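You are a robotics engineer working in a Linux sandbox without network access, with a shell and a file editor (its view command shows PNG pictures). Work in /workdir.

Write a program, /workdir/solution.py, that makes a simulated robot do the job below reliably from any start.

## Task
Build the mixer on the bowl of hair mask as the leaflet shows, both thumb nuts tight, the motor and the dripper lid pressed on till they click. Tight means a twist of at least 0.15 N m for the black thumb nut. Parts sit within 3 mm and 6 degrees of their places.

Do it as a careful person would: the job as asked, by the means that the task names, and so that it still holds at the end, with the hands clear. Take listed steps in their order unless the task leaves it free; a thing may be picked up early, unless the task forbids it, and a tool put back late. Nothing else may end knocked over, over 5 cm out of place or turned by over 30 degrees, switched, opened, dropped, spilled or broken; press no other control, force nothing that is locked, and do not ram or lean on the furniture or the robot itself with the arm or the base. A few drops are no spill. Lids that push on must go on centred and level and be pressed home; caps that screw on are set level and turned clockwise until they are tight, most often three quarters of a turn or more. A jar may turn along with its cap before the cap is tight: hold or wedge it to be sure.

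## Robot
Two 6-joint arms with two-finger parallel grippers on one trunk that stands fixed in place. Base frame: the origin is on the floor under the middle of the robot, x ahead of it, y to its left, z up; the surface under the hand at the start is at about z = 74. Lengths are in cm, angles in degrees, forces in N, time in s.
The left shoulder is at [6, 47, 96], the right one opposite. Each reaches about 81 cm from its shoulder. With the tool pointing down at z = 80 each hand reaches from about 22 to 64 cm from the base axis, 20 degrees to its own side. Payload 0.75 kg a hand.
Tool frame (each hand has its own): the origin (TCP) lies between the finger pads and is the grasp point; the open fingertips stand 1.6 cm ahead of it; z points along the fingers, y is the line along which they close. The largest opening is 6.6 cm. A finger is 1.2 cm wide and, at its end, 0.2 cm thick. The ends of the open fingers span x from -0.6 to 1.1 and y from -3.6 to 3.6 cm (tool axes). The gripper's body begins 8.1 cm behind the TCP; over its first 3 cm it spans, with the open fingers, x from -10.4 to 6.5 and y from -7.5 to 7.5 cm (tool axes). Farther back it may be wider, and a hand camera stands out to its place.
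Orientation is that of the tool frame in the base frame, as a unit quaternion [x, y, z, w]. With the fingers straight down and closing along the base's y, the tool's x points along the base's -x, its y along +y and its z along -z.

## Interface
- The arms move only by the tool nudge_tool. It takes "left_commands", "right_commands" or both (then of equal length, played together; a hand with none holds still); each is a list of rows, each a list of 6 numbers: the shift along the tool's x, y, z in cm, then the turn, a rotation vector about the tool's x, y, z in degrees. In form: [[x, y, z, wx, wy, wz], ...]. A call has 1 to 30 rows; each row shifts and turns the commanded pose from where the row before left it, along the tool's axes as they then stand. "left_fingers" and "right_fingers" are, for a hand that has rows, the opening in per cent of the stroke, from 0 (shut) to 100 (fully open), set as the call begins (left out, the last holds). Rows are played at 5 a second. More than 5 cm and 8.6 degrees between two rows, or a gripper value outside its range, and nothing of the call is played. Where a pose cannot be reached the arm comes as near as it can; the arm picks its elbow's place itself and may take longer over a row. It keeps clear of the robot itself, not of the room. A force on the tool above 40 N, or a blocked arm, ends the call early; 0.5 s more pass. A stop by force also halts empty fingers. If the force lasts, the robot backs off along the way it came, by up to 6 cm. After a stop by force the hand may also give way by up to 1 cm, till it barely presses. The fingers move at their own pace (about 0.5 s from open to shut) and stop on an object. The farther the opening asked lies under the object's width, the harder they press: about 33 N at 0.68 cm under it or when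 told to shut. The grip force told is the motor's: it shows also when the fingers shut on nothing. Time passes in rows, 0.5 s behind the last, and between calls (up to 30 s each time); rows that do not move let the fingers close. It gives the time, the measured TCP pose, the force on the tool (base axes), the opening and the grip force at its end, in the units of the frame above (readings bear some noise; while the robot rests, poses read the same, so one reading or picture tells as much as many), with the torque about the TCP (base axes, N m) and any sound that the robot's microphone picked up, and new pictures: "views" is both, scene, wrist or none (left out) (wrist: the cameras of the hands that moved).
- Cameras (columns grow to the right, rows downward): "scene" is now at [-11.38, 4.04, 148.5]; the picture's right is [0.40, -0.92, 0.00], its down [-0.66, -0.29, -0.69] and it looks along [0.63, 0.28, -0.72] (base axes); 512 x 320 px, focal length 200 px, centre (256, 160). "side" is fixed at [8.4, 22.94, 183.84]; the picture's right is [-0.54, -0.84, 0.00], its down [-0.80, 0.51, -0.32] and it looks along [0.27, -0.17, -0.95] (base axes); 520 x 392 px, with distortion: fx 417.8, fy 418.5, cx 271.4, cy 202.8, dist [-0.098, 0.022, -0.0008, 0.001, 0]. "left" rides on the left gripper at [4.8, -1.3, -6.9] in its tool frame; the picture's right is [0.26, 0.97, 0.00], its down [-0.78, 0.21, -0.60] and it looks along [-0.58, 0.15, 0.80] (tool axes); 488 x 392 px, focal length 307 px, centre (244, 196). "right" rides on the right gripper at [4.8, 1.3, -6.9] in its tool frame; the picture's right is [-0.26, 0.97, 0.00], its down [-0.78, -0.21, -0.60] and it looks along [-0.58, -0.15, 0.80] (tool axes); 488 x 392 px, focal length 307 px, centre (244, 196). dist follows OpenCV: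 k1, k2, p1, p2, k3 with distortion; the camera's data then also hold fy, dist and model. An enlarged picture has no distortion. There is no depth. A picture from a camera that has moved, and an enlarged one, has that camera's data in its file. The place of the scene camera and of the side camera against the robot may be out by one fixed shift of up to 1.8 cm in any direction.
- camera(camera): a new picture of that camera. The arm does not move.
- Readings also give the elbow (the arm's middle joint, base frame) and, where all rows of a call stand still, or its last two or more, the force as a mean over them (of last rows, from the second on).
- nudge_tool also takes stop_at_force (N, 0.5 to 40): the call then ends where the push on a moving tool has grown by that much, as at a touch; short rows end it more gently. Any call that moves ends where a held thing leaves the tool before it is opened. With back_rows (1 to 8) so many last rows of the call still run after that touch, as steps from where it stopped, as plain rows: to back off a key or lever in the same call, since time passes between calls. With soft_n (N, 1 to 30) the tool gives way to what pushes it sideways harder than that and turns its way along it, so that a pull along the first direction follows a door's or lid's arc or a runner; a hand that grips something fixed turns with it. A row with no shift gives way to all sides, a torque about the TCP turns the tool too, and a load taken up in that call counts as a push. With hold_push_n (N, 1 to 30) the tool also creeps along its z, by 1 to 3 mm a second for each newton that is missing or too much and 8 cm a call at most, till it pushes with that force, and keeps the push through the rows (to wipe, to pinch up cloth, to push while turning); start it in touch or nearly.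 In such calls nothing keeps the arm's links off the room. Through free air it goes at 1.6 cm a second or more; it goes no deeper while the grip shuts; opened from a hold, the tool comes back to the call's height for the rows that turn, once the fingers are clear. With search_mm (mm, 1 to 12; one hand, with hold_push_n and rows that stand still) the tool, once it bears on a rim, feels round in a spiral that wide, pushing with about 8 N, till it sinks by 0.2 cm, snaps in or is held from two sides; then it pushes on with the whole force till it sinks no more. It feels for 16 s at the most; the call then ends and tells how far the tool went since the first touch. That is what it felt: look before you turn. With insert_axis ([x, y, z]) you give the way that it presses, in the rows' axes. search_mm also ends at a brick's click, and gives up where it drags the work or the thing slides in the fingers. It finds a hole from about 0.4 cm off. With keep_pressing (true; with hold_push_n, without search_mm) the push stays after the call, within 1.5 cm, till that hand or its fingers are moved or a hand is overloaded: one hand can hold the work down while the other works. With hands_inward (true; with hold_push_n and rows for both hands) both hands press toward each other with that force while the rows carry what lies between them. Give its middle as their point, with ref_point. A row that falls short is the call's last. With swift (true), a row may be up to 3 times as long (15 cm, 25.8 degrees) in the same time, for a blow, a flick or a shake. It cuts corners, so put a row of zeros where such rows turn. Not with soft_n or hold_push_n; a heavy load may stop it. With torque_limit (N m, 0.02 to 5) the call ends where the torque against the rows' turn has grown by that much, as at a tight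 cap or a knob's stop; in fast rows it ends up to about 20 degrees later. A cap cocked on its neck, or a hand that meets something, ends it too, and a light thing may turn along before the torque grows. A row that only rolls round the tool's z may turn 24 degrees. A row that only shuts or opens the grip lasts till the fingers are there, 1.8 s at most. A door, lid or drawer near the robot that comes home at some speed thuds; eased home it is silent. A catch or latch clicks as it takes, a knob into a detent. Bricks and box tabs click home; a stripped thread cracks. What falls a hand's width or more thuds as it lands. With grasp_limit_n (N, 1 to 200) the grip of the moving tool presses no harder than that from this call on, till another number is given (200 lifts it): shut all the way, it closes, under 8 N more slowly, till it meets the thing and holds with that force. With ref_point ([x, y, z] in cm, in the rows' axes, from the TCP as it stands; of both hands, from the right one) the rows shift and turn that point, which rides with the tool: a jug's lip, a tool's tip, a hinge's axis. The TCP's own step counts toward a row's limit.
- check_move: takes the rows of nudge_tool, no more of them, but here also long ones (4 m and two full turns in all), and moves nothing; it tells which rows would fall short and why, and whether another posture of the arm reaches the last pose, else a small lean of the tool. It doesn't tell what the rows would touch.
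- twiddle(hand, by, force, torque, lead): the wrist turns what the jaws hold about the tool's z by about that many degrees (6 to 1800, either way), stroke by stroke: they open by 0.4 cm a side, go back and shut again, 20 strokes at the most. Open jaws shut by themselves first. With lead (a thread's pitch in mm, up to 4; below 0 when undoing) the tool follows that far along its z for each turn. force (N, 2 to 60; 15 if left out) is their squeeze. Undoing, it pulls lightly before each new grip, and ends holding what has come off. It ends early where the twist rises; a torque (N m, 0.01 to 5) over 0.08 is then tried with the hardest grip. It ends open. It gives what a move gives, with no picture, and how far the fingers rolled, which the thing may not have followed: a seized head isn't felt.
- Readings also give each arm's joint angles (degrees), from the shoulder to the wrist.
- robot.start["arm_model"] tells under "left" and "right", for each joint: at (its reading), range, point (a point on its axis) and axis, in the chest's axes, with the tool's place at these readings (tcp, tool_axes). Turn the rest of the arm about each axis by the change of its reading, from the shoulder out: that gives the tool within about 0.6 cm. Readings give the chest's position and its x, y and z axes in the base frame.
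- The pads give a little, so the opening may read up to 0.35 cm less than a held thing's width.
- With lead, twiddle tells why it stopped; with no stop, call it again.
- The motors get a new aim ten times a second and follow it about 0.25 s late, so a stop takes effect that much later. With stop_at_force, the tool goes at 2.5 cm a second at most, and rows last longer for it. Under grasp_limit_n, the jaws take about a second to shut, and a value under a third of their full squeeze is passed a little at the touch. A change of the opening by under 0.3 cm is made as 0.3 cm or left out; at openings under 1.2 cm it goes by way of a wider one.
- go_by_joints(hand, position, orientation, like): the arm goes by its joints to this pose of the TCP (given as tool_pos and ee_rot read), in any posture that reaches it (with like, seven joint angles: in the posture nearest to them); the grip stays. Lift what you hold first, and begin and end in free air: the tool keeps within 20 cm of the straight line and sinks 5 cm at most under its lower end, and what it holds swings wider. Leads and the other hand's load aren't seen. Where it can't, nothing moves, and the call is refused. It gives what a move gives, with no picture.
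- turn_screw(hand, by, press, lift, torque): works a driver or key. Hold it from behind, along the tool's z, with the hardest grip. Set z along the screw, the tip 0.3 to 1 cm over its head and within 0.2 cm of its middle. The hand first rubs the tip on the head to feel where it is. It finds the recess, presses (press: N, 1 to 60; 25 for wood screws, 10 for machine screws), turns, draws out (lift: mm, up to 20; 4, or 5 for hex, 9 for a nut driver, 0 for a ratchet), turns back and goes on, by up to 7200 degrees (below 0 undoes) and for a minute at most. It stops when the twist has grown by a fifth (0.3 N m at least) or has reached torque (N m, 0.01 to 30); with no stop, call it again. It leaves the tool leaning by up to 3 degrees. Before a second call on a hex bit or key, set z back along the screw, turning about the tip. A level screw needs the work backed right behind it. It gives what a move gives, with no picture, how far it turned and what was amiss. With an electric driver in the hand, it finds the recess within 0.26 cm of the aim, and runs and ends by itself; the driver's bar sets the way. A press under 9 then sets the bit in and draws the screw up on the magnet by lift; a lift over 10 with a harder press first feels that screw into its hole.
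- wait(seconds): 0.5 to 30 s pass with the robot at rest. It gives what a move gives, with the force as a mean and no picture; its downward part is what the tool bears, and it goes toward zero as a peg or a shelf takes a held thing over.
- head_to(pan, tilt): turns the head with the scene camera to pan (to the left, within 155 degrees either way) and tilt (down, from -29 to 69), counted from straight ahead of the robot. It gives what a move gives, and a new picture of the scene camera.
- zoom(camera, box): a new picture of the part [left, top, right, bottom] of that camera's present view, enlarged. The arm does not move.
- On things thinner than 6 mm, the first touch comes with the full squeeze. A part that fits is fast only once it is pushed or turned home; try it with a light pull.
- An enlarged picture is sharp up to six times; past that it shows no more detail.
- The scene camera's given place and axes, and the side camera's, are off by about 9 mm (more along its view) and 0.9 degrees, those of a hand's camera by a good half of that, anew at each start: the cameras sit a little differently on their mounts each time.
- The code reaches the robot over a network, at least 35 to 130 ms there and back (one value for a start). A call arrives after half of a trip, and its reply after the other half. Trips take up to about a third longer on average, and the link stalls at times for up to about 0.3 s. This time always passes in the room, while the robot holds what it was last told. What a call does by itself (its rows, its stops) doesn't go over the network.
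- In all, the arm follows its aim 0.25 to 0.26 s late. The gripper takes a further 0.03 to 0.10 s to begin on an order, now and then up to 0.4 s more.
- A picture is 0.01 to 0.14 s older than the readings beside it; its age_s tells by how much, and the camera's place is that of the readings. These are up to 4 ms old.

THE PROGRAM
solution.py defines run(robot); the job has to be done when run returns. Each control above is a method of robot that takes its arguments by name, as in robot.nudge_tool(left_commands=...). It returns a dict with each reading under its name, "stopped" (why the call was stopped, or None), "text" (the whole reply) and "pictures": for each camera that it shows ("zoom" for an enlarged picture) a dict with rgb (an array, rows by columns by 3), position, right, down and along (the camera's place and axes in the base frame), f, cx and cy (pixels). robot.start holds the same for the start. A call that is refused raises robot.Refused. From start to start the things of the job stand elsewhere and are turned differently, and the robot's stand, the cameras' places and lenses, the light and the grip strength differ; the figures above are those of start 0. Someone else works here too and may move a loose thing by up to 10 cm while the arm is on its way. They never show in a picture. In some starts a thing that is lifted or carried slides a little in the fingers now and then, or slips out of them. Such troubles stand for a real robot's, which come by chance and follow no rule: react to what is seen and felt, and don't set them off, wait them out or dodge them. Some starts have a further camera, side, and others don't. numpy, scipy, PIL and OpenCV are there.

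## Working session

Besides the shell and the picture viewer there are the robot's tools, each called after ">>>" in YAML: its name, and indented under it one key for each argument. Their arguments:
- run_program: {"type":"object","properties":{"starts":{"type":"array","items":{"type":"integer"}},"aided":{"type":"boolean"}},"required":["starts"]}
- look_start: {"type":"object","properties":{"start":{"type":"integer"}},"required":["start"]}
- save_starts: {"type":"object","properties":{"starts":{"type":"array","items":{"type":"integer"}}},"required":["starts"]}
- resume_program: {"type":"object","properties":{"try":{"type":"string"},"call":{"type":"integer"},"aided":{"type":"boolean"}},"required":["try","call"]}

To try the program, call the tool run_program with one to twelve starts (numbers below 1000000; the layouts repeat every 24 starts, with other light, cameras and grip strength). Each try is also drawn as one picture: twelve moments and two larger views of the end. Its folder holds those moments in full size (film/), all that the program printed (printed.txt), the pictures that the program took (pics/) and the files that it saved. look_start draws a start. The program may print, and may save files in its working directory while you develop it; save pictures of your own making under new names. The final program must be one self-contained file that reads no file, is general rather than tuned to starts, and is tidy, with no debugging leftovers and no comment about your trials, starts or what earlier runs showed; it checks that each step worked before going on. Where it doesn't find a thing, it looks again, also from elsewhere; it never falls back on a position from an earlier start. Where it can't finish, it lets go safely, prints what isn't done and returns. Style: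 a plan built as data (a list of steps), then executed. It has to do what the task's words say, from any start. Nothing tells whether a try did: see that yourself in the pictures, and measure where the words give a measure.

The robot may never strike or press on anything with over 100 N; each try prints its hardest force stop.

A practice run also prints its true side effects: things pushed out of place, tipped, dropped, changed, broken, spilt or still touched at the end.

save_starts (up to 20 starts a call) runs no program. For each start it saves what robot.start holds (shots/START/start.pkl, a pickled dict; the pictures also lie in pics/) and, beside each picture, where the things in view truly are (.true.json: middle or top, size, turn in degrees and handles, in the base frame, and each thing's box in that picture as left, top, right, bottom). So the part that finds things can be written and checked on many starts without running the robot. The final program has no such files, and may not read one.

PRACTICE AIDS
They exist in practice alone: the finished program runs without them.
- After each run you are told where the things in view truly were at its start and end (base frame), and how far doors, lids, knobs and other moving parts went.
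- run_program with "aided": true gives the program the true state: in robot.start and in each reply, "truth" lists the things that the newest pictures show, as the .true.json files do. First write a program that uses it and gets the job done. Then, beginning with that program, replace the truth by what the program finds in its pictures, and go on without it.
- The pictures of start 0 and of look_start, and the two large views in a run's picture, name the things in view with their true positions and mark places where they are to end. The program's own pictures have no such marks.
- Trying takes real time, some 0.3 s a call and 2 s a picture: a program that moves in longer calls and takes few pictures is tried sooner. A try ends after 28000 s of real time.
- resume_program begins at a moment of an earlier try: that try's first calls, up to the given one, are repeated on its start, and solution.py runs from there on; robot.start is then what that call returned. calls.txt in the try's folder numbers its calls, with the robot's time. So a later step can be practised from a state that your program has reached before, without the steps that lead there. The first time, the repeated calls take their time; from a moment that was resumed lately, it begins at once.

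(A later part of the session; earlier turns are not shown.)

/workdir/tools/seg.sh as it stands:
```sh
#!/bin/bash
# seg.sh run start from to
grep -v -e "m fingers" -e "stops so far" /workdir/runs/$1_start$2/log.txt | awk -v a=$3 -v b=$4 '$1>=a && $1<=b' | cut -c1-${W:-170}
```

```bash
cd /workdir && for s in 79 49; do awk '/STEP drip pin/{f=1} f' runs/046_start$s/log.txt | grep -v "m fingers" | awk '/IDENT/{g=1} g' | head -42 | cut -c1-190; echo; done
```

```text
 891 IDENT drip pin [ 56.06 -17.28  78.73] tilt 0 true [0.56 0.22 0.03] 0
 891 PICK right drip pin pitch -75 w 1.5 at [ 56.06 -17.28  78.73]
 891  travel right [ 7. 60. 67. 77. 83. 55.] short -0.2
 893   m r drip pin score 0.70 seen 77 step [-0.03  0.06 -0.06  0.23  0.11 -4.54] chi 2 true [0.54 0.22 0.03] tilt 0.4/0
 897   settle [ 0.18  0.05  0.19  0.26 -0.54  0.31]
 899   moved red drip pin [55.5, -17.5, 78.7] -90.0 -> [55.9, -16.9, 78.7] -94.0
 899   fingers right 0 -> 0.0 25.3
 900   fingers right 2.5 -> 2.5 0.0
 901 MISHAP drip pin: the fingers did not get the drip pin
 901 STEP drip pin
 901  travel right [ -5. -15. 100.   0.  85.  56.] short -0.2
 902  travel left [37. 41. 44. -2. 96.  5.] short -0.5
 904   m l dripper lid score 0.71 seen 309 step [-0.01  0.    0.01  0.04 -0.04 -0.  ] chi 0 true [0.22 0.27 0.03] tilt 0.2/0
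 904   m l lid score 0.64 seen 39 step [ 0.03  0.02 -0.13 -0.03 -0.02 -0.1 ] chi 1 true [0.15 0.14 0.06] tilt 1.1/0
 904   m l cover score 0.74 seen 41 step [ 0.05  0.   -0.04 -0.02  0.33 -0.08] chi 4 true [ 0.12  0.11 -0.06] tilt 1.2/0
 904   m l dripper score 0.61 seen 30 step [ 0.04 -0.01 -0.16  0.03 -0.07 -0.06] chi 1 true [0.23 0.24 0.03] tilt 0.7/0
 904  travel left [-20. -15. 100.   0.  85.   5.] short -0.5
 905  travel right [26. 42. 59. 12. 76. 53.] short -0.4
 907   spot drip pin [ 56.59 -16.67  78.4 ] tilt 0 true [ 0.69  0.23 -0.3 ] 0 [0.57 0.31 0.16]
 908  travel right [11. 41. 73. 48. 68. 80.] short -0.0
 910   m r drip pin score 0.80 seen 66 step [-0.08 -0.    0.27 -0.   -0.34 -0.  ] chi 1 true [ 0.61  0.17 -0.1 ] tilt 0.3/0
 910   m r drip pin score 0.71 seen 71 step [ -0.1    0.08   0.     0.4    0.37 -14.68] chi 7 true [0.53 0.18 0.06] tilt 0.3/0
 910   m FAIL r drip pin score 0.18 seen 82 step [-0.04 -0.19  0.78  3.5  -5.87  6.76] chi 4 true [ 0.39 -1.24 -1.75] tilt 115.4/0
 910   m FAIL r drip pin score 0.23 seen 89 step [  1.94   0.29   2.65  27.23 -28.21 -28.4 ] chi 37 true [ 0.39 -1.24 -1.75] tilt 115.4/0
 910   m FAIL r drip pin score 0.20 seen 94 step [ -0.54   0.25   1.7    4.63 -14.94  -5.75] chi 12 true [-0.31  0.02 -2.21] tilt 106.5/0
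 910   m FAIL r drip pin score 0.13 seen 104 step [  0.01  -0.52   0.86  -2.51 -15.74  -3.24] chi 4 true [-0.31  0.02 -2.21] tilt 106.5/0
 910   m r drip pin score 0.80 seen 66 step [-0.08 -0.    0.27 -0.   -0.34 -0.  ] chi 1 true [ 0.61  0.17 -0.1 ] tilt 0.3/0
 910   m r drip pin score 0.71 seen 71 step [ -0.1    0.08   0.     0.4    0.37 -14.68] chi 7 true [0.53 0.18 0.06] tilt 0.3/0
 910 IDENT drip pin [ 56.43 -16.72  78.76] tilt 0 true [0.53 0.18 0.06] 0
 910 PICK right drip pin pitch -75 w 1.5 at [ 56.43 -16.72  78.76]
 910  travel right [ 14.  43. 107. 121.  59.  27.] short -0.2
 912   m r drip pin score 0.75 seen 75 step [ 0.03  0.07 -0.12  0.02 -0.02  1.43] chi 2 true [0.54 0.16 0.03] tilt 0.3/0
 914   settle [-0.02  0.   -0.03  0.42 -0.13  0.34]
 916   moved red drip pin [55.9, -16.9, 78.7] -94.0 -> [56.2, -17.1, 78.7] -97.0
 916   fingers right 0 -> 1.35 32.7
 918   m r drip pin score 0.52 seen 110 step [ 0.06  0.01 -0.06 -1.58  0.17 -0.17] chi 1 true [ 0.56  0.24 -0.05] tilt 1.0/1
 918  travel right [47. 55. 46. 79. 28. 95.] short -0.2
 919 FIT right drip pin pitch -77
 920   settle [ 0.01 -0.1   0.15  0.48 -0.09 -0.15]
 921   m r drip pin score 0.50 seen 110 step [-0.02  0.02 -0.02  0.12  0.34  0.07] chi 0 true [0.12 0.32 0.03] tilt 0.7/0
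 922   m r dripper lid score 0.77 seen 222 step [-0.12  0.02  0.06  0.08  0.08 -0.27] chi 3 true [0.13 0.28 0.07] tilt 0.2/0
 922   m r cover score 0.57 seen 16 step [-0.04  0.06 -0.03  0.1   0.14  0.15] chi 2 true [ 0.06  0.16 -0.04] tilt 1.1/0

 848 IDENT drip pin [ 55.11 -15.    78.74] tilt 0 true [0.21 0.2  0.04] 0
 848 PICK right drip pin pitch -75 w 1.5 at [ 55.11 -15.    78.74]
 848  travel right [10. 58. 70. 77. 78. 54.] short -0.2
 850   m r drip pin score 0.73 seen 76 step [-0.07  0.18 -0.14  0.36 -0.08  7.16] chi 7 true [0.22 0.29 0.04] tilt 0.5/0
 853   settle [-0.01 -0.03 -0.04 -0.11  0.13  0.14]
 855   moved red drip pin [54.9, -15.3, 78.7] -95.0 -> [55.1, -14.9, 78.7] -77.0
 855   fingers right 0 -> 0.0 26.1
 856   moved red drip pin [55.1, -14.9, 78.7] -77.0 -> [55.0, -14.9, 78.7] -88.0
 856   fingers right 2.5 -> 2.5 0.1
 857 MISHAP drip pin: the fingers did not get the drip pin
 858 STEP drip pin
 858  travel right [ -5. -15. 100.   0.  85.  57.] short -0.4
 859  travel left [38. 21. 78. -1. 82.  7.] short -0.5
 861   m l dripper lid score 0.75 seen 304 step [-0.02  0.    0.02  0.03  0.   -0.02] chi 0 true [0.24 0.2  0.03] tilt 0.5/0
 861   m l lid score 0.38 seen 41 step [-0.01 -0.01  0.06 -0.    0.03  0.02] chi 0 true [0.22 0.24 0.02] tilt 0.3/0
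 861   m l cover score 0.82 seen 41 step [-0.02 -0.   -0.09  0.01 -0.03 -0.09] chi 1 true [ 0.25  0.19 -0.03] tilt 0.1/0
 861   m l dripper score 0.38 seen 24 step [-0.01  0.01 -0.   -0.06  0.03 -0.03] chi 0 true [0.28 0.2  0.02] tilt 0.3/0
 861  travel left [-20. -15. 100.   0.  85.   7.] short -0.5
 862  travel right [30. 42. 59. 10. 72. 56.] short -0.3
 864   spot drip pin [ 55.16 -14.69  78.4 ] tilt 0 true [ 0.16  0.21 -0.3 ] 0 [0.55 0.53 0.12]
 865  travel right [15. 40. 75. 47. 63. 81.] short -0.0
 867   m r drip pin score 0.79 seen 66 step [-0.06  0.01  0.17  0.03 -0.84  0.02] chi 0 true [ 0.37  0.2  -0.18] tilt 0.8/0
 867   m r drip pin score 0.71 seen 70 step [-0.09  0.13 -0.02  0.22  0.64 -1.55] chi 11 true [0.3  0.23 0.  ] tilt 0.4/0
 867   m FAIL r drip pin score 0.22 seen 70 step [ -0.17   0.73   0.33  -1.2   -0.49 -12.53] chi 16 true [ 0.3  -1.93 -2.22] tilt 106.3/0
 867   m FAIL r drip pin score 0.03 seen 140 step [ 0.09  0.14 -0.21 -4.61  8.15  2.65] chi 3 true [ 0.3  -1.93 -2.22] tilt 106.3/0
 867   m FAIL r drip pin score 0.15 seen 101 step [-0.01  0.23 -0.35 -5.18 -0.14 -0.02] chi 1 true [ 0.79 -0.77 -3.33] tilt 84.7/0
 867   m FAIL r drip pin score 0.23 seen 69 step [-0.8   0.83  1.46 -9.22 -8.82  6.82] chi 29 true [ 0.79 -0.77 -3.33] tilt 84.7/0
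 867   m r drip pin score 0.79 seen 66 step [-0.06  0.01  0.17  0.03 -0.84  0.02] chi 0 true [ 0.37  0.2  -0.18] tilt 0.8/0
 867   m r drip pin score 0.71 seen 70 step [-0.09  0.13 -0.02  0.22  0.64 -1.55] chi 11 true [0.3  0.23 0.  ] tilt 0.4/0
 867 IDENT drip pin [ 55.3  -14.67  78.7 ] tilt 0 true [0.3  0.23 0.  ] 0
 867 PICK right drip pin pitch 75 w 1.5 at [ 55.3  -14.67  78.7 ]
 867  travel right [  11.   53.   81.   83.   71. -131.] short -0.2
 870   m r drip pin score 0.47 seen 68 step [  0.03   0.5    0.09   0.37  -0.08 -11.06] chi 37 true [0.26 0.37 0.1 ] tilt 0.6/0
 870   m r drip pin score 0.49 seen 68 step [ 0.03  0.59  0.11  0.84  0.1  -4.68] chi 13 true [0.33 0.79 0.11] tilt 0.9/0
 872   settle [-0.    0.   -0.06 -0.01 -0.07 -0.04]
 874   fingers right 0 -> 1.35 33.1
 876   m r drip pin score 0.51 seen 108 step [ 0.21  0.4   0.23  8.22 -1.62 -0.2 ] chi 13 true [0.4  1.1  0.28] tilt 9.0/1
 876  travel right [ 65.  52.  44. -40.  22.  43.] short -0.0
 877 FIT right drip pin pitch 67
 881   settle [-0.12 -0.09 -0.1  -0.16 -0.1   0.26]
 882   m r drip pin score 0.50 seen 108 step [ 0.04  0.04  0.04 -0.26 -0.77  1.49] chi 3 true [0.97 0.91 0.28] tilt 1.5/9
 887   settle [-0.16 -0.02 -0.18 -0.23  0.24  0.37]
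```

```bash
cd /workdir && W=210 bash tools/seg.sh 046 49 882 1120 | grep -v -e "spot" -e travel | awk '{ if ($2=="m" && c[$1]++>2) next; print }' | head -120
```

```text
 882   m r drip pin score 0.50 seen 108 step [ 0.04  0.04  0.04 -0.26 -0.77  1.49] chi 3 true [0.97 0.91 0.28] tilt 1.5/9
 887   settle [-0.16 -0.02 -0.18 -0.23  0.24  0.37]
 888   sink to 5.27 at 5.67 aside [0. 0.] off [-0.05  0.13 -0.    0.36 -0.22  0.15] F [-3.5, -13.2, 5.9] gap 1.35
 891   settle [-0.05  0.11  0.01  0.12  0.03 -0.  ]
 892   sink to 5.22 at 5.25 aside [0.08 0.08] off [ 0.02  0.01  0.    0.11 -0.07 -0.24] F [1.3, 6.2, 4.0] gap 1.32
 893   sink to 4.77 at 4.66 aside [0.08 0.08] off [ 0.    0.05  0.   -0.13  0.1  -0.2 ] F [-1.1, -1.0, 4.0] gap 1.33
 894   sink to 4.21 at 4.67 aside [0.08 0.08] off [-0.    0.16  0.    0.21 -0.29  0.14] F [5.8, 17.9, -3.7] gap 1.33
 895   sink to 3.90 at 4.38 aside [0.08 0.08] off [-0.    0.14  0.    0.27 -0.35  0.28] F [-3.5, -14.4, 6.1] gap 1.33
 898   settle [-0.11 -0.04  0.02 -0.13  0.11  0.2 ]
 899   sink to 3.93 at 4.21 aside [-0.08  0.08] off [-0.01  0.02 -0.    0.24  0.18 -0.02] F [-0.3, 0.7, 5.1] gap 1.33
 900   m FAIL r drip pin score 0.15 seen 105 step [-0.14 -0.13  0.01 -1.19  1.37 -0.04] chi 4 true [ 1.7   1.65 -0.27] tilt 0.5/31
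 900   m r drip pin score 0.47 seen 106 step [ -0.99  -1.08   0.02 -14.02  11.49   1.37] chi 22 true [ 0.71  0.58 -0.43] tilt 17.8/31
 902 MISHAP drip pin: the drip pin has missed its place
 903   fingers right 0 -> 1.33 33.1
 904 STEP drip pin
 905 FIT right drip pin pitch 85
 909   settle [-0.12  0.03  0.26  0.02 -0.15  0.24]
 910   m r drip pin score 0.43 seen 106 step [-0.01 -0.09  0.16 -0.11  0.12  0.42] chi 8 true [0.45 0.9  0.02] tilt 0.7/14
 910   m r drip pin score 0.52 seen 110 step [ -0.19  -0.64   0.32 -13.7    4.46   0.27] chi 15 true [0.27 0.32 0.08] tilt 14.2/14
 911 MISHAP drip pin: the drip pin is not over its place
 912   fingers right 0 -> 1.33 33.0
 912 PUT DOWN right
 914   moved red drip pin [34.2, -0.5, 78.5] 63.0 -> [34.2, -0.7, 75.5] 65.0
 915   moved red drip pin [34.2, -0.7, 75.5] 65.0 -> [34.2, -0.8, 75.5] 90.0
 915   fingers right 2.5 -> 2.53 0.1
 930   m h cover score 0.71 seen 261 step [-0.06  0.05  0.07  0.09 -0.23 -0.04] chi 0 true [ 0.29  0.3  -0.03] tilt 0.0/0
 930 FOLLOW BOWL False [38.93 21.21 78.42] 66
 930 STEP drip pin
 932   m FAIL l dripper lid score 0.04 seen 306 step [ 0.15  0.28 -0.04  0.09 -0.02  1.37] chi 5 true [ 1.54  1.71 -0.07] tilt 0.5/19
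 932   m FAIL l dripper lid score 0.12 seen 292 step [-1.15 -0.78 -0.55  0.47 -0.73 -3.51] chi 22 true [ 1.54  1.71 -0.07] tilt 0.5/19
 932   m FAIL l dripper lid score 0.34 seen 282 step [ -1.42  -1.44   0.07  -3.66  -5.71 -13.58] chi 48 true [ 1.54  1.71 -0.07] tilt 0.5/19
 934   m FAIL l dripper lid score 0.11 seen 311 step [ 0.15  0.1  -0.29 -0.37  0.18  0.77] chi 10 true [ 1.53  1.7  -0.07] tilt 0.5/19
 934   m FAIL l dripper lid score 0.11 seen 310 step [ 0.25  0.22 -0.01 -0.5  -0.01  0.85] chi 1 true [ 1.53  1.7  -0.07] tilt 0.5/19
 934   m FAIL l dripper lid score 0.24 seen 315 step [-1.27 -1.41 -0.29  0.74 -1.63 -5.14] chi 6 true [ 1.53  1.7  -0.07] tilt 0.5/19
 936   m FAIL l dripper lid score 0.04 seen 317 step [-0.08  0.01  0.14 -0.07 -0.07  0.09] chi 1 true [ 1.5   1.69 -0.06] tilt 0.6/19
 936   m FAIL l dripper lid score 0.04 seen 317 step [-0.08  0.02  0.12  0.02  0.04  0.01] chi 0 true [ 1.5   1.69 -0.06] tilt 0.6/19
 936   m FAIL l dripper lid score 0.04 seen 319 step [-0.08  0.03  0.11 -0.15  0.24 -0.51] chi 0 true [ 1.5   1.69 -0.06] tilt 0.6/19
 936 MISHAP drip pin: the dripper lid is not where it was thought to be
 950   m h cover score 0.70 seen 260 step [-0.04  0.09  0.08  0.04  0.07  0.05] chi 0 true [ 0.24  0.28 -0.05] tilt 0.3/0
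 950 FOLLOW BOWL False [38.93 21.21 78.42] 66
 950 STEP dripper
 952   m FAIL l lid score 0.19 seen 126 step [ 0.   -0.02  0.04  0.2  -0.15 -0.23] chi 1 true [0.2  0.21 0.01] tilt 0.1/0
 952   m FAIL l lid score 0.20 seen 126 step [-0.01 -0.03  0.04  0.43 -0.3  -0.26] chi 1 true [0.2  0.21 0.01] tilt 0.1/0
 952   m FAIL l lid score 0.20 seen 125 step [-0.03 -0.04  0.05  0.58 -0.49 -0.28] chi 1 true [0.2  0.21 0.01] tilt 0.1/0
 954   m l lid score 0.28 seen 141 step [-0.03 -0.01  0.03 -0.04 -0.18  1.7 ] chi 11 true [0.19 0.22 0.02] tilt 0.2/0
 954   m l lid score 0.30 seen 140 step [-0.03 -0.01  0.02  0.05 -0.22  2.36] chi 2 true [0.18 0.21 0.03] tilt 0.3/0
 954   m FAIL l lid score 0.29 seen 140 step [-0.03 -0.01  0.02  0.11 -0.21  2.6 ] chi 0 true [0.21 0.22 0.02] tilt 0.1/0
 954 SEARCH dripper
 965 MISHAP dripper: the dripper is not where it was thought to be
 979   m h cover score 0.71 seen 259 step [-0.04  0.07  0.07  0.1   0.16 -0.14] chi 0 true [ 0.22  0.29 -0.04] tilt 0.4/0
 979 FOLLOW BOWL False [38.93 21.21 78.42] 66
 979 STEP dripper
 981   m l lid score 0.24 seen 178 step [-0.01  0.01  0.01 -0.03 -0.06 -0.57] chi 1 true [0.18 0.24 0.02] tilt 0.3/0
 981   m FAIL l lid score 0.24 seen 178 step [-0.01  0.01 -0.    0.08 -0.27 -0.55] chi 0 true [0.19 0.23 0.02] tilt 0.3/0
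 981   m FAIL l lid score 0.24 seen 174 step [-0.01  0.03 -0.01 -0.52 -0.07 -0.63] chi 0 true [0.19 0.23 0.02] tilt 0.3/0
 981 SEARCH dripper
1020 MISHAP dripper: the dripper is not where it was thought to be
1034   m h cover score 0.70 seen 260 step [-0.03  0.07  0.07  0.03  0.23  0.07] chi 0 true [ 0.2   0.27 -0.04] tilt 0.5/0
1034 FOLLOW BOWL False [38.93 21.21 78.42] 66
1034 STEP dripper
1036   m l lid score 0.25 seen 182 step [-0.02  0.01  0.   -0.02  0.01 -0.3 ] chi 1 true [0.16 0.24 0.02] tilt 0.3/0
1036   m FAIL l lid score 0.25 seen 182 step [-0.03  0.01 -0.    0.05 -0.07 -0.31] chi 0 true [0.18 0.23 0.02] tilt 0.3/0
1036   m FAIL l lid score 0.25 seen 182 step [-0.03  0.01 -0.    0.08 -0.14 -0.29] chi 0 true [0.18 0.23 0.02] tilt 0.3/0
1036 SEARCH dripper
1094 MISHAP dripper: the dripper is not to be found
1108   m h cover score 0.70 seen 261 step [-0.02  0.06  0.08 -0.01  0.24  0.05] chi 0 true [ 0.2   0.25 -0.04] tilt 0.5/0
1108 FOLLOW BOWL False [38.93 21.21 78.42] 66
1108 STEP dripper
1110   m l lid score 0.25 seen 174 step [-0.01  0.01  0.03  0.03 -0.05 -0.26] chi 0 true [0.16 0.23 0.02] tilt 0.4/0
1110   m FAIL l lid score 0.25 seen 174 step [-0.01  0.01  0.03  0.11 -0.16 -0.26] chi 0 true [0.17 0.24 0.02] tilt 0.3/0
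1110   m FAIL l lid score 0.25 seen 174 step [-0.01  0.01  0.03  0.13 -0.16 -0.28] chi 0 true [0.17 0.24 0.02] tilt 0.3/0
1110 SEARCH dripper
```

```bash
cd /workdir && W=210 bash tools/seg.sh 046 56 420 474 | grep -v -e "spot" | awk '{ if ($2=="m" && c[$1]++>2) next; print }' | head -70; sed -n 1,60p src/d_view.py | head -5
```

```text
 420   sink to 2.77 at 2.80 aside [0. 0.] off [ 0.07  0.06  0.   -0.16 -0.17  0.02] F [4.2, -0.8, 3.9] gap 5.1
 421   sink to 2.32 at 2.13 aside [0. 0.] off [ 0.07  0.06  0.   -0.08 -0.01  0.06] F [5.1, -1.5, 4.5] gap 5.1
 422   sink to 1.68 at 1.69 aside [0. 0.] off [ 0.14  0.05  0.   -0.07 -0.22  0.24] F [3.7, -0.4, 4.1] gap 5.1
 423   sink to 1.23 at 0.90 aside [0. 0.] off [-0.09  0.05 -0.    0.07  0.19 -0.06] F [8.3, -2.6, 2.6] gap 5.1
 424   sink to 0.45 at 0.33 aside [0. 0.] off [-0.12  0.06 -0.   -0.    0.03 -0.15] F [5.7, -2.1, 3.3] gap 5.1
 425   sink to -0.12 at 0.05 aside [0. 0.] off [-0.06  0.02 -0.   -0.    0.03 -0.16] F [-18.2, 8.5, 1.2] gap 5.1
 426   sink to -0.25 at 0.05 aside [0. 0.] off [-0.05  0.02 -0.    0.08 -0.02  0.1 ] F [-4.0, 2.2, 5.0] gap 5.1
 428   fingers left 6.2 -> 6.21 0.1
 431   m l cover score 0.38 seen 182 step [ 0.16 -0.06 -0.    1.42  0.08  0.38] chi 1 true [-0.16 -0.12 -0.07] tilt 1.6/1
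 431   m l cover score 0.38 seen 182 step [ 0.16 -0.06  0.    1.42  0.08  0.37] chi 0 true [-0.16 -0.12 -0.06] tilt 1.6/1
 431   m l cover score 0.38 seen 182 step [ 0.16 -0.06  0.    1.42  0.07  0.38] chi 0 true [-0.16 -0.12 -0.06] tilt 1.6/1
 431 SEAT cover [0.01 0.05 1.52]
 431 CHECKPOINT cover call 431 real 1725 cpu 282 robot 865.6
 431 STEP thumb nut 1
 431  travel left [ 24.  32.  56.   2.  93. -96.] short -0.2
 433   m l lid score 0.39 seen 162 step [ 0.05  0.02  0.01 -0.17  0.21 -0.07] chi 1 true [-0.12  0.04  0.06] tilt 0.1/0
 433   m l lid score 0.38 seen 158 step [ 0.05  0.02  0.01 -0.18  0.23 -0.07] chi 0 true [-0.12  0.04  0.06] tilt 0.0/0
 433   m l lid score 0.39 seen 161 step [ 0.05  0.02  0.01 -0.19  0.23 -0.08] chi 0 true [-0.12  0.04  0.07] tilt 0.1/0
 433  travel left [-20. -15. 100.   0.  85. -90.] short -0.5
 434  travel right [31. 48. 50.  8. 51. 85.] short -0.3
 437  travel right [ 22.  41.  72.  33.  28. 145.] short -0.1
 439   m r thumb nut score 0.54 seen 199 step [ 0.44 -0.03 -0.88 -0.36 -0.19  0.01] chi 4 true [-0.64 -0.13 -0.25] tilt 0.4/180
 439   m r thumb nut score 0.59 seen 196 step [ 0.3   0.07 -0.66  0.36  0.41  7.56] chi 9 true [-0.38 -0.15 -0.72] tilt 0.1/180
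 439   m r thumb nut score 0.59 seen 303 step [ 0.05 -0.   -0.11 -0.27 -0.42 -0.  ] chi 0 true [-0.36 -0.15 -0.03] tilt 179.5/180
 439 IDENT thumb nut [ 68.72 -10.44  75.03] tilt 179 true [-0.38 -0.14  0.03] 180
 439 FETCH NEARER thumb nut
 439 HOOK thumb nut [ 68.72 -10.44  75.03]
 439  travel right [ 30.  37.  72.  10.  40. 141.] short -0.1
 442  travel right [ 47.  39.  67. -28.  54. 116.] short -0.2
 444   m r drip pin score 0.79 seen 48 step [-0.01 -0.01  0.09  3.84 -4.36  0.4 ] chi 5 true [-0.05  0.17 -0.25] tilt 5.8/0
 444   m r drip pin score 0.48 seen 76 step [ 0.13 -0.27 -0.05 -0.8   1.43 -3.98] chi 46 true [-0.14  0.05 -0.01] tilt 4.6/0
 444   m r drip pin score 0.78 seen 48 step [  0.3    0.01   0.2   -6.62 -13.58  -0.34] chi 12 true [-0.11  0.24 -0.31] tilt 6.3/0
 444 IDENT drip pin [ 60.36 -12.45  78.69] tilt 4 true [-0.14  0.05 -0.01] 0
 444 PICK right drip pin pitch -45 w 1.5 at [ 60.36 -12.45  78.69]
 444  travel right [18. 50. 64. 53. 55. 80.] short -0.1
 446   m FAIL r drip pin score 0.62 seen 70 step [-0.21 -0.06 -0.08 -1.94  3.08 -0.95] chi 197 true [-0.14  0.05 -0.01] tilt 4.6/0
 446   m FAIL r drip pin score 0.69 seen 69 step [-0.21 -0.07 -0.08 -2.32  3.02  4.82] chi 135 true [-0.14  0.05 -0.01] tilt 4.6/0
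 446   m r drip pin score 0.71 seen 69 step [-0.23 -0.07 -0.1  -2.74  3.06 12.91] chi 41 true [-0.38 -0.01 -0.08] tilt 0.8/0
 448   settle [-0.03  0.05  0.09 -0.01 -0.05 -0.01]
 450   fingers right 0 -> 1.34 33.2
 452   m r drip pin score 0.67 seen 55 step [-0.04  0.02  0.04 -0.37  0.84 -0.05] chi 0 true [-0.35 -0.09 -0.02] tilt 0.8/1
 452  travel right [ 27.  59.  44.  23.  34. 142.] short -0.2
 453 SLIDE [ -0. -15.   0.]
 453 FIT right hook pitch -46
 456   settle [ 0.   -0.05 -0.06 -0.03  0.13 -0.23]
 457   m r drip pin score 0.70 seen 54 step [ 0.01 -0.01 -0.   -0.23 -0.09 -0.01] chi 0 true [-0.38 -0.11 -0.07] tilt 0.3/1
 458   m r thumb nut score 0.51 seen 230 step [ 0.02  0.06 -0.29  0.04 -0.02 -0.04] chi 2 true [-0.38 -0.13  0.02] tilt 179.9/180
 462   settle [ 0.02 -0.14 -0.2  -0.15  0.1  -0.2 ]
 463   sink to 1.15 at 0.92 aside [0. 0.] off [-0.21 -0.07 -0.   -0.3   0.37  0.17] F [-4.3, -2.8, 4.4] gap 1.34
 464   sink to 0.47 at 0.65 aside [0. 0.] off [ 0.19  0.08  0.   -0.17 -0.35 -0.03] F [-18.7, -9.0, 3.2] gap 1.34
 465   moved red drip pin [69.2, -10.3, 78.8] -128.0 -> [69.0, -10.4, 78.0] -128.0
 465   sink to 0.02 at -0.22 aside [0. 0.] off [-0.13 -0.06 -0.   -0.07  0.17  0.21] F [-10.2, -4.7, 4.4] gap 1.34
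 466   moved red drip pin [69.0, -10.4, 78.0] -128.0 -> [68.9, -21.2, 78.0] -128.0
 468 PUT DOWN right
 468  travel right [39. 48. 65. 47. 67. 75.] short -0.2
 471   moved red drip pin [40.9, -0.5, 78.9] -53.0 -> [27.1, 1.1, 71.2] -67.0
 471   fingers right 2.5 -> 2.53 0.0
 472   moved red drip pin [27.1, 1.1, 71.2] -67.0 -> [15.5, 16.4, 5.3] 2.0
 472    ! nudge_tool  ['heard: thud']
 472  travel right [20. 48. 47.  5. 70. 46.] short -0.1
# ---------------------------------------------------------------- pictures and edge fitting

# the ranges of red against green, blue against green and brightness, as logarithms and against the white table
TINTS = {"wood": ((0.17, 0.27), (-0.55, -0.32), (-0.45, 0.2)), "steel": ((0.01, 0.17), (-0.3, -0.02), (-0.55, -0.18)),
         "blue": ((-0.7, -0.2), (0.3, 0.8), (-2.5, -0.6)), "mask": ((0.03, 0.09), (-0.45, -0.3), (-0.1, 0.25)),
```

```bash
cd /workdir && ls runs/046_start72/pics | tail -30 | tr '\n' ' '; grep -n "PICK right drip\|FIT right drip" runs/046_start72/log.txt runs/046_start74/log.txt; cat src/b_solids.py | sed -n 1,199p
```

```text
939_zoom.json 939_zoom.png 942_zoom.json 942_zoom.png 943_zoom.json 943_zoom.png 945_zoom.json 945_zoom.png 955_zoom.json 955_zoom.png 961_zoom.json 961_zoom.png 962_zoom.json 962_zoom.png 977_zoom.json 977_zoom.png 978_zoom.json 978_zoom.png 980_zoom.json 980_zoom.png 983_zoom.json 983_zoom.png 984_zoom.json 984_zoom.png 986_zoom.json 986_zoom.png 989_zoom.json 989_zoom.png 997_zoom.json 997_zoom.png runs/046_start72/log.txt:1842: 966 PICK right dripper lid pitch -30 w 4.0 at [ 60.75 -12.76  75.6 ]
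runs/046_start72/log.txt:1925:1020 PICK right drip pin pitch 75 w 1.5 at [ 57.46 -18.74  78.76]
runs/046_start72/log.txt:1932:1032 FIT right drip pin pitch 75
runs/046_start74/log.txt:1510: 729 PICK right dripper pitch 45 w 3.8 at [ 58.12 -26.19  78.  ]
runs/046_start74/log.txt:1517: 740 FIT right dripper pitch 45
runs/046_start74/log.txt:1558: 768 PICK right dripper lid pitch -45 w 4.0 at [ 39.2  -21.16  75.58]
runs/046_start74/log.txt:1566: 779 FIT right dripper lid pitch -45
runs/046_start74/log.txt:1604: 804 PICK right drip pin pitch 45 w 1.5 at [ 56.73 -21.11  78.56]
runs/046_start74/log.txt:1613: 816 FIT right drip pin pitch 45
# ---------------------------------------------------------------- solids


def strokes(starts, ends, spacing):
    """Points and directions along straight edges."""
    span = np.linalg.norm(ends - starts, axis=1)
    counts = np.maximum(np.round(span / spacing).astype(int), 1)
    index = np.repeat(np.arange(len(starts)), counts)
    share = (np.arange(len(index)) - np.repeat(np.cumsum(counts) - counts, counts) + 0.5) / counts[index]
    return starts[index] + share[:, None] * (ends - starts)[index], unit(ends - starts)[index], index


class Lathe:
    """A turned solid. The profile runs anticlockwise through (radius, height, weight of that edge)."""

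    def __init__(self, profile, colour, frame=None, outline=1.0):
        profile = np.array(profile, float)
        self.corners, self.weights = profile[:, :2], profile[:, 2]
        self.steps = np.roll(self.corners, -1, 0) - self.corners
        self.walls = (self.corners[:, 0] + np.roll(self.corners[:, 0], -1)) > 1e-6
        self.colour, self.outline = colour, outline
        self.frame = np.eye(4) if frame is None else frame
        self.back = inverse(self.frame)
        self.hull = carry(self.frame, [(*xy, z) for r, z in self.corners for xy in ring(r, 16)])

    def edges(self, eye, spacing):
        eye = carry(self.back, eye)
        found = []
        for (radius, z), weight in zip(self.corners, self.weights):
            if weight > 0:
                xy = ring(1.0, max(int(2 * np.pi * radius / spacing), 12), 7.0)
                flat = np.zeros(len(xy))
                found.append((np.c_[radius * xy, flat + z], np.c_[-xy[:, 1], xy[:, 0], flat], flat + weight))
        sides = (self.steps[:, 1] > 0.5 * spacing) & self.walls & (self.outline > 0)
        start, step = self.corners[sides], self.steps[sides]
        cosine = (start[:, 0] + step[:, 0] / step[:, 1] * (eye[2] - start[:, 1])) / max(length(eye[:2]), 1e-6)
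        seen = np.abs(cosine) < 0.97
        if seen.any():
            start, end = np.tile(start[seen], (2, 1)), np.tile((start + step)[seen], (2, 1))
            angle = np.arctan2(eye[1], eye[0]) + np.r_[np.arccos(cosine[seen]), -np.arccos(cosine[seen])]
            way = np.c_[np.cos(angle), np.sin(angle)]
            points, along, _ = strokes(np.c_[way * start[:, :1], start[:, 1]], np.c_[way * end[:, :1], end[:, 1]], spacing)
            found.append((points, along, np.full(len(points), self.outline)))
        return [(carry(self.frame, p), d @ self.frame[:3, :3].T, w) for p, d, w in found]

    def hit(self, eye, rays):
        """How far along each ray the solid begins."""
        eye, rays = carry(self.back, eye), rays @ self.frame[:3, :3]
        (r, z), (dr, dz) = self.corners[self.walls].T, self.steps[self.walls].T
        flat = np.abs(dz) < 1e-6
        rise = np.where(np.abs(rays[:, 2:]) < 1e-9, 1e-9, rays[:, 2:])
        a0, b0, c0 = (rays[:, :2] ** 2).sum(1)[:, None], (rays[:, :2] @ eye[:2])[:, None], eye[:2] @ eye[:2]
        t = (z[flat] - eye[2]) / rise
        share = (np.sqrt(np.maximum(a0 * t * t + 2 * b0 * t + c0, 0)) - r[flat]) / dr[flat]
        nearest = np.where((share >= 0) & (share <= 1) & (t > 0), t, np.inf).min(1, initial=np.inf)
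        r, z, slope, dz = r[~flat], z[~flat], dr[~flat] / dz[~flat], dz[~flat]
        m, k = r + slope * (eye[2] - z), slope * rise
        a, b, c = a0 - k * k + 1e-12, b0 - m * k, c0 - m * m
        square = b * b - a * c
        root = np.sqrt(np.maximum(square, 0))
        for t in ((-b - root) / a, (-b + root) / a):
            share = (eye[2] + t * rise - z) / dz
            good = (square > 0) & (share >= 0) & (share <= 1) & (t > 0)
            nearest = np.minimum(nearest, np.where(good, t, np.inf).min(1, initial=np.inf))
        return nearest

    def distance(self, points):
        points = carry(self.back, points)
        r = np.hypot(points[:, :1], points[:, 1:2]) - self.corners[self.walls, 0]
        z = points[:, 2:] - self.corners[self.walls, 1]
        dr, dz = self.steps[self.walls].T
        share = np.clip((r * dr + z * dz) / (dr * dr + dz * dz), 0, 1)
        gap = np.sqrt(((r - share * dr) ** 2 + (z - share * dz) ** 2).min(1))
        crossings = ((z >= 0) != (z >= dz)) & (r < z * dr / np.where(dz == 0, 1, dz))
        return np.where(crossings.sum(1) % 2 == 1, -gap, gap)


class Block:
    """A convex solid round the given corners."""

    def __init__(self, corners, colour, weight=1.0):
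        self.hull, self.colour = np.array(corners, float), colour
        hull = ConvexHull(self.hull)
        self.planes = hull.equations[np.unique(hull.equations.round(4), axis=0, return_index=True)[1]]
        ends = [(np.delete(face, k), i, j) for i, face in enumerate(hull.simplices)
                for k, j in enumerate(hull.neighbors[i]) if i < j and hull.equations[i, :3] @ hull.equations[j, :3] < 0.999]
        self.ends = self.hull[np.array([e[0] for e in ends])]
        self.faces = hull.equations[np.array([e[1:] for e in ends])]
        self.weight = weight

    def edges(self, eye, spacing):
        facing = (self.faces @ np.r_[eye, 1] > 0).sum(1)
        if self.weight == 0 or not facing.any():
            return []
        points, along, index = strokes(self.ends[facing > 0, 0], self.ends[facing > 0, 1], spacing)
        sharp = 1 - (self.faces[:, 0, :3] * self.faces[:, 1, :3]).sum(1)
        return [(points, along, self.weight * np.where(facing == 1, 1, np.minimum(sharp, 1))[facing > 0][index])]

    def hit(self, eye, rays):
        height, closing = self.planes @ np.r_[eye, 1], rays @ self.planes[:, :3].T
        t = -height / np.where(np.abs(closing) < 1e-9, 1e-9, closing)
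        enter, leave = np.where(closing < 0, t, 0).max(1), np.where(closing >= 0, t, np.inf).min(1)
        return np.where((enter > 0) & (enter < leave), enter, np.inf)

    def distance(self, points):
        return (points @ self.planes[:, :3].T + self.planes[:, 3]).max(1)


class Trace:
    """Edges without a body: a closed line of corners on a face that looks up (1) or down (-1)."""

    colour = None

    def __init__(self, outline, z, weight=1.0, facing=1):
        self.hull, self.weight, self.facing = np.c_[outline, np.full(len(outline), z)], weight, facing

    def edges(self, eye, spacing):
        if (eye[2] - self.hull[0, 2]) * self.facing < 0:
            return []
        starts, ends = self.hull, np.roll(self.hull, -1, 0)
        points, along, _ = strokes(starts, ends, spacing)
        stride = max(int(len(points) * spacing / np.linalg.norm(ends - starts, axis=1).sum()), 1)
        stride -= 1 - stride % 2
        return [(points[::stride], along[::stride], np.full(len(points[::stride]), self.weight))]


class Bore(Trace):
    """A round hole in a level face; rims are (radius, depth, weight), from the face down."""

    def __init__(self, x, y, z, rims):
        super().__init__(ring(rims[0][0], 8) + (x, y), z)
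        self.middle, self.rims = np.array([x, y, z]), rims

    def edges(self, eye, spacing):
        eye, found = eye - self.middle, []
        for k, (radius, depth, weight) in enumerate(self.rims if eye[2] > 0 else ()):
            xy = ring(1.0, max(int(2 * np.pi * radius / spacing), 12), 7.0)
            points = np.c_[radius * xy, np.full(len(xy), -depth)]
            keep = np.ones(len(xy), bool)
            for wide, level, _ in self.rims[:k]:
                keep &= np.linalg.norm(points[:, :2] + (eye - points)[:, :2] * (depth - level) / (eye[2] + depth), axis=1) < wide
            points = points + (eye - points) * depth / (eye[2] + depth) + self.middle
            found.append((points[keep], np.c_[-xy[:, 1], xy[:, 0], 0 * xy[:, 0]][keep], np.full(keep.sum(), weight)))
        return found


def circle(x, y, z, radius, weight=1.0):
    return Trace(ring(radius, 72) + (x, y), z, weight)


def prism(outline, low, high, colour, weight=1.0):
    return Block([(*xy, z) for xy in outline for z in (low, high)], colour, weight)


def box(x, y, z, colour=None, weight=1.0):
    return Block([(a, b, c) for a in x for b in y for c in z], colour, weight)


def rod(start, end, radius, colour, outline=1.0):
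    way = np.subtract(end, start)
    frame = make_frame(rotation_of(turn_between(UP, way)), start)
    return Lathe([(0, 0, 0), (radius, 0, 0), (radius, length(way), 0), (0, length(way), 0)], colour, frame, outline)


class Shape:
    """Solids and traces that make up one rigid thing. Glass solids hide nothing."""

    def __init__(self, *pieces):
        self.pieces = pieces
        self.solids = [p for p in pieces if not isinstance(p, Trace)]
        self.opaque = [p for p in self.solids if p.colour != "glass"]
        self.hull = np.vstack([p.hull for p in pieces])
        self.centre = (self.hull.min(0) + self.hull.max(0)) / 2
        self.half = np.ptp(self.hull, axis=0) / 2
        self.radius = float(np.linalg.norm(self.hull - self.centre, axis=1).max())

    def edges(self, eye, spacing):
        found = [e for piece in self.pieces for e in piece.edges(eye, spacing)]
        return [np.concatenate(column) for column in zip(*found)]

    def hit(self, eye, rays):
        return np.array([solid.hit(eye, rays) for solid in self.opaque])

    def distance(self, points):
        return np.min([solid.distance(points) for solid in self.solids], axis=0)


def depth_along(bodies, eye, rays):
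    """How far each ray runs before it meets one of the (shape, frame) bodies."""
    depth = np.full(len(rays), np.inf)
    for shape, frame in bodies:
        centre = carry(frame, shape.centre) - eye
        near = centre @ centre - np.maximum(rays @ centre, 0) ** 2 < shape.radius ** 2
        if near.any():
            found = shape.hit(carry(inverse(frame), eye), rays[near] @ frame[:3, :3]).min(0, initial=np.inf)
            depth[near] = np.minimum(depth[near], found)
    return depth
```

```bash
cd /workdir && ls runs/046_start72/pics | sort -n | grep png | tail -12 | tr '\n' ' '; cat tools/mont.py; cat src/d_view.py | sed -n 1,225p
```

```text
1086_zoom.png 1093_zoom.png 1094_zoom.png 1104_zoom.png 1105_zoom.png 1116_zoom.png 1117_zoom.png 1119_zoom.png 1122_zoom.png 1123_zoom.png 1125_zoom.png 1126_zoom.png import sys
from PIL import Image, ImageDraw
def mont(files,out,cols=2,scale=1.0):
    flip=scale<0; scale=abs(scale)
    ims=[Image.open(f).convert('RGB') for f in files]
    ims=[i.resize((int(i.width*scale),int(i.height*scale)),Image.LANCZOS).rotate(180*flip) for i in ims]
    w=max(i.width for i in ims);h=max(i.height for i in ims)
    rows=(len(ims)+cols-1)//cols
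    M=Image.new('RGB',(w*cols,h*rows))
    for k,i in enumerate(ims):
        ImageDraw.Draw(i).text((3,3),'/'.join(files[k].split('/')[-2:]),fill=(255,0,255))
        M.paste(i,((k%cols)*w,(k//cols)*h))
    M.save(out)
if __name__=='__main__':
    mont(sys.argv[4:],sys.argv[1],int(sys.argv[2]),float(sys.argv[3]))
# ---------------------------------------------------------------- pictures and edge fitting

# the ranges of red against green, blue against green and brightness, as logarithms and against the white table
TINTS = {"wood": ((0.17, 0.27), (-0.55, -0.32), (-0.45, 0.2)), "steel": ((0.01, 0.17), (-0.3, -0.02), (-0.55, -0.18)),
         "blue": ((-0.7, -0.2), (0.3, 0.8), (-2.5, -0.6)), "mask": ((0.03, 0.09), (-0.45, -0.3), (-0.1, 0.25)),
         "grey": ((-0.05, 0.02), (0.02, 0.11), (-0.75, -0.38)), "green": ((-0.4, -0.17), (-0.3, -0.1), (-1.0, -0.1)),
         "red": ((0.7, 1.4), (-0.45, 0.05), (-0.7, 0.15)), "white": ((-0.03, 0.0), (0.0, 0.05), (0.05, 0.4)),
         "yellow": ((0.15, 0.4), (-2.2, -0.8), (-1.0, 0.2)), "cream": ((0.01, 0.06), (-0.16, -0.07), (-0.1, 0.4)),
         "orange": ((0.45, 0.9), (-1.3, -0.3), (-0.8, 0.3)), "black": ((-0.05, 0.08), (-0.12, 0.1), (-4.0, -0.8))}
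TINT_SLACK = (0.04, 0.06, 0.14)
SCATTER = 1.3 * (np.arange(500)[:, None] * (0.7549, 0.5698) % 1) - 0.15


def gather(maps, layers, places, weights, span):
    """The weighted sum of the maps' values at the places, for every shift of up to span."""
    votes = np.zeros((2 * span + 1, 2 * span + 1), np.float32)
    for layer, (x, y), weight in zip(layers, np.round(places).astype(int) - span, np.float32(weights)):
        patch = maps[layer, max(y, 0):y + 2 * span + 1, max(x, 0):x + 2 * span + 1]
        votes[max(-y, 0):, max(-x, 0):][:patch.shape[0], :patch.shape[1]] += weight * patch
    return votes


class View:
    """One picture, the frame of its camera and the bodies that may stand in its way."""

    def __init__(self, picture, frame):
        self.rgb = np.asarray(picture["rgb"])
        self.f, self.centre = float(picture["f"]), np.array([picture["cx"], picture["cy"]], float) - 0.5
        self.size = np.array(self.rgb.shape[1::-1])
        self.frame, self.screens = frame, []
        self.forget()

    @property
    def eye(self):
        return self.frame[:3, 3]

    def forget(self):
        self.tensors, self.maps = {}, {}

    def project(self, points):
        local = (np.asarray(points, float) - self.eye) @ self.frame[:3, :3]
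        return local[..., :2] / np.maximum(local[..., 2:], 0.1) * self.f + self.centre

    def rays(self, pixels):
        flat = (np.atleast_2d(pixels) - self.centre) / self.f
        return unit(np.c_[flat, np.ones(len(flat))]) @ self.frame[:3, :3].T

    def on_level(self, pixel, z):
        ray = self.rays(pixel)[0]
        return self.eye + ray * (z - self.eye[2]) / min(ray[2], -0.05)

    def holds(self, pixels, margin=3):
        return ((pixels > margin) & (pixels < self.size - 1 - margin)).all(-1)

    def scale(self, point):
        """Pixels to the centimetre at a point."""
        return self.f / max((point - self.eye) @ self.frame[:3, 2], 1.0)

    def tensor(self, blur):
        """Products of the colour gradients, in units of the picture's grain."""
        if blur not in self.tensors:
            image = cv2.GaussianBlur(np.sqrt(self.rgb.astype(np.float32) + 8), (0, 0), blur)
            grey = image.mean(2, keepdims=True)
            image = 1.6 * image - 0.6 * grey
            gx, gy = cv2.Sobel(image, cv2.CV_32F, 1, 0), cv2.Sobel(image, cv2.CV_32F, 0, 1)
            tensor = np.dstack([cv2.transform(p, np.ones((1, 3))) for p in (gx * gx, gx * gy, gy * gy)])
            grain = max(float(np.percentile((tensor[::3, ::3, 0] + tensor[::3, ::3, 2]), 40)), 0.02 / blur ** 2)
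            self.tensors[blur] = tensor / grain
        return self.tensors[blur]

    def outline(self, shape, frame, count=400):
        """The shape's edges that the camera sees: points, pixels, normals in the picture, weights."""
        spacing = max(shape.radius * 16 / count, 2.0 / self.scale(carry(frame, shape.centre)))
        points, along, weights = shape.edges(carry(inverse(frame), self.eye), spacing)
        points, along = carry(frame, points), along @ frame[:3, :3].T
        pixels = self.project(points)
        keep = self.holds(pixels)
        points, along, weights, pixels = points[keep], along[keep], weights[keep], pixels[keep]
        if len(points):
            tangent = self.project(points + 0.01 * along) - pixels
            weights = weights * np.minimum(np.linalg.norm(tangent, axis=1) / (0.007 * self.scale(points.mean(0))), 1)
            normals = unit(tangent)[:, ::-1] * (1, -1)
            far = np.linalg.norm(points - self.eye, axis=1)
            aside = [self.rays(pixels + side * 0.012 * self.f / far[:, None] * normals) for side in (1, -1)]
            own = depth_along([(shape, frame)], self.eye, np.vstack(aside)).reshape(2, -1).max(0)
            keep = (own > far - 0.06) & (depth_along(self.screens, self.eye, self.rays(pixels)) > far - 0.1)
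            return points[keep], pixels[keep], normals[keep], weights[keep]
        return points, pixels, pixels, weights

    def ridges(self, pixels, normals, reach, blur):
        """Edge strength (0 to 1) and place of the edges met along each normal."""
        offsets = np.arange(-np.ceil(reach / blur) - 1, np.ceil(reach / blur) + 2) * blur
        spots = (pixels[:, None] + offsets[:, None] * normals[:, None]).astype(np.float32)
        xx, xy, yy = np.moveaxis(cv2.remap(self.tensor(blur), spots, None, cv2.INTER_LINEAR), 2, 0)
        nx, ny = normals[:, :1], normals[:, 1:]
        across = np.maximum(xx * nx * nx + 2 * xy * nx * ny + yy * ny * ny, 0)
        slope = np.sqrt(across)
        before, here, after = slope[:, :-2], slope[:, 1:-1], slope[:, 2:]
        strength = (across / (across + 30) * (across / (xx + yy + 1e-6)) ** 6)[:, 1:-1]
        fine = np.clip(0.5 * (before - after) / np.minimum(before - 2 * here + after, -1e-6), -0.5, 0.5)
        return np.where((here > before) & (here >= after), strength, 0), offsets[1:-1] + fine * blur

    def edge_maps(self, stride):
        """For each of eight directions, how near each place of a coarse grid is to an edge of that direction."""
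        if stride not in self.maps:
            xx, xy, yy = np.moveaxis(self.tensor(1.0 if stride < 3 else 2.0), 2, 0)
            maps = []
            for angle in np.radians(np.arange(8) * 22.5):
                c, s = np.float32([np.cos(angle), np.sin(angle)])
                across = np.maximum(xx * (c * c) + xy * (2 * c * s) + yy * (s * s), 0)
                share = np.square(across / (xx + yy + 1e-6))
                strength = cv2.GaussianBlur(across / (across + 60) * share * share, (0, 0), 0.6 * stride)
                maps.append(strength[::stride, ::stride])
            maps = np.array(maps)
            self.maps[stride] = maps - 0.5 * maps.mean(0)
        return self.maps[stride]

    def edge_votes(self, shape, frame, span, stride):
        """For each shift on the coarse grid, how well the shape's edges fit the picture: those along it and those across."""
        _, pixels, normals, weights = self.outline(shape, frame, 110)
        bins = np.round(np.degrees(np.arctan2(normals[:, 1], normals[:, 0])) / 22.5).astype(int) % 8
        along = np.abs(normals @ np.linalg.eigh((normals.T * weights) @ normals)[1][:, 1]) > 0.8
        return np.array([gather(self.edge_maps(stride), bins[some], pixels[some] / stride, weights[some] / (weights[some].sum() + 2), span)
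                         for some in (along, ~along)])

    def slide(self, shape, frame, radius, stride):
        """Slides the shape's outline over the picture, by up to radius pixels. Gives the best match and its frame."""
        span = int(radius / stride) + 1
        votes = self.edge_votes(shape, frame, span, stride).mean(0)
        centre = carry(frame, shape.centre)
        ray = self.rays(self.project(centre) + stride * (np.array(cheapest(-votes))[::-1] - span))[0]
        return float(votes.max()), nudged(frame, np.r_[0, 0, 0, turn_between(centre - self.eye, ray)], self.eye) if votes.any() else frame

    def tint_maps(self, stride):
        """For each of the tints, how well each place of a coarse grid matches it. The table and the boards tell the light."""
        if ("tints", stride) not in self.maps:
            image = cv2.blur(self.rgb, (stride + 1, stride + 1))[::stride, ::stride]
            red, green, blue = np.moveaxis(np.log(image.astype(np.float32) + 6), 2, 0)
            skip = red.shape[1] // 60
            rays = self.rays(stride * skip * np.argwhere(np.isfinite(red[::skip, ::skip]))[:, ::-1])
            far = (TABLE_Z - self.eye[2]) / np.minimum(rays[:, 2], -0.05)
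            benched = (np.abs(self.eye + far[:, None] * rays - (50, 15, 0))[:, :2] < (28, 65)).all(1)
            hues = np.c_[(red - green)[::skip, ::skip].ravel(), (blue - green)[::skip, ::skip].ravel()][benched]
            casts = np.array(list(product(np.arange(-0.1, 0.22, 0.01), np.arange(-0.28, 0.1, 0.01))), np.float32)
            tree = cKDTree(np.vstack([hues, hues - (0.205, -0.39), casts.mean(0)]))
            cast = casts[tree.query_ball_point(casts, 0.03, return_length=True).argmax()]
            shrink = min(1.3 * np.median(far) / self.f, 0.5)
            rough = cv2.medianBlur(cv2.resize(self.rgb[..., 0], None, fx=shrink, fy=shrink, interpolation=cv2.INTER_AREA), 25)
            light = np.log(cv2.resize(rough, red.shape[::-1]).astype(np.float32) + 6)
            tint = red - green - cast[0], blue - green - cast[1], red - light
            self.maps["tints", stride] = np.array([
                np.exp(-0.5 * sum(((t - np.clip(t, *span)) / slack) ** 2 for t, span, slack in zip(tint, spans, TINT_SLACK)))
                for spans in TINTS.values()])
        return self.maps["tints", stride]

    def tint_votes(self, shape, frame, span, stride):
        """How well the shape's colours fit the picture, and end where it ends, for each shift on the coarse grid."""
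        corners = self.project(carry(frame, shape.hull))
        pixels = corners.min(0) + np.ptp(corners, axis=0) * SCATTER
        pixels = pixels[self.holds(pixels)]
        if not len(pixels):
            return np.zeros((2 * span + 1, 2 * span + 1), np.float32)
        rays = self.rays(pixels)
        depths = shape.hit(carry(inverse(frame), self.eye), rays @ frame[:3, :3])
        open_view = depth_along(self.screens, self.eye, rays) > np.minimum(depths.min(0), length(carry(frame, shape.centre) - self.eye))
        on = np.isfinite(depths.min(0))
        tints = np.array([list(TINTS).index(solid.colour) for solid in shape.opaque])[depths.argmin(0)]
        tints[~on] = np.bincount(tints[on], minlength=1).argmax()
        used = np.where(on, np.cumsum(on), np.cumsum(~on)) <= 65
        weights = open_view * np.where(on, 1 / (1 + (on & used & open_view).sum()), -0.5 / (1 + (~on & used).sum()))
        return gather(self.tint_maps(stride), tints[used], pixels[used] / stride, weights[used], span)

    def slopes(self, points, pixels, normals, pivot):
        """Pixels that each edge point moves along its normal for a shift (cm) and turn (degrees)."""
        depth = (points - self.eye) @ self.frame[:3, 2]
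        local = np.c_[normals, -(normals * (pixels - self.centre)).sum(1) / self.f] * (self.f / depth)[:, None]
        push = local @ self.frame[:3, :3].T
        return np.c_[push, np.radians(cross(points - pivot, push))]


@dataclass
class Fit:
    frame: np.ndarray
    score: float = 0.0
    seen: float = 0.0
    worst: float = 0.0   # the score of the edges of the direction that fits least
    spread: np.ndarray = field(default_factory=lambda: np.eye(6) * 100)


def firmness(position, angle, axes=np.eye(3)):
    """Information matrix of a guess that is good to so many cm and degrees along the given axes."""
    both = np.kron(np.eye(2), axes)
    return both @ np.diag(1 / np.r_[np.broadcast_to(position, 3), np.broadcast_to(angle, 3)] ** 2) @ both.T


def fit_edges(views, shape, frame, firm, reaches=(8, 4, 2), guess=None, pivot=None, count=400):
    """Moves the shape until its edges lie on the pictures' edges, held to the guess by firm."""
    guess = frame if guess is None else guess
    local = shape.centre if pivot is None else pivot
    for reach in reaches:
        centre, rows = carry(frame, local), []
        for view in views:
            points, pixels, normals, weights = view.outline(shape, frame, count)
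            if len(points):
                rows.append((view.slopes(points, pixels, normals, centre), weights, normals,
                             *view.ridges(pixels, normals, reach, 2.0 if reach > 9 else 1.0)))
        if not rows:
            return Fit(frame)
        slopes, weights, normals, strength, place = (np.concatenate(column) for column in zip(*rows))
        step, away = np.zeros(6), difference(frame, guess, local)
        share = weights * min(1.0, 80 / weights.sum())
        for width in np.geomspace(0.6 * reach, max(0.25 * reach, 0.6), 5):
            pull = strength * np.exp(-0.5 * ((place - (slopes @ step)[:, None]) / width) ** 2)
            total = pull.sum(1)
            trust = share * total / (total + 0.15) / max(0.5 * width, 0.5) ** 2
            information = slopes.T @ (slopes * trust[:, None]) + firm
            aim = (pull * place).sum(1) / (total + 1e-9)
            step = np.linalg.solve(information, slopes.T @ (trust * aim) - firm @ away)
        frame = nudged(frame, step, centre)
    match = (strength * np.exp(-0.5 * ((place - (slopes @ step)[:, None]) / 0.9) ** 2)).max(1)
    facing = weights * (ring(1.0, 12)[:6] @ normals.T) ** 4
    worst = (facing @ match / (facing.sum(1) + 2)).min()
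    return Fit(frame, float(match @ weights / weights.sum()), float(weights.sum()), float(worst), np.linalg.inv(information))
```

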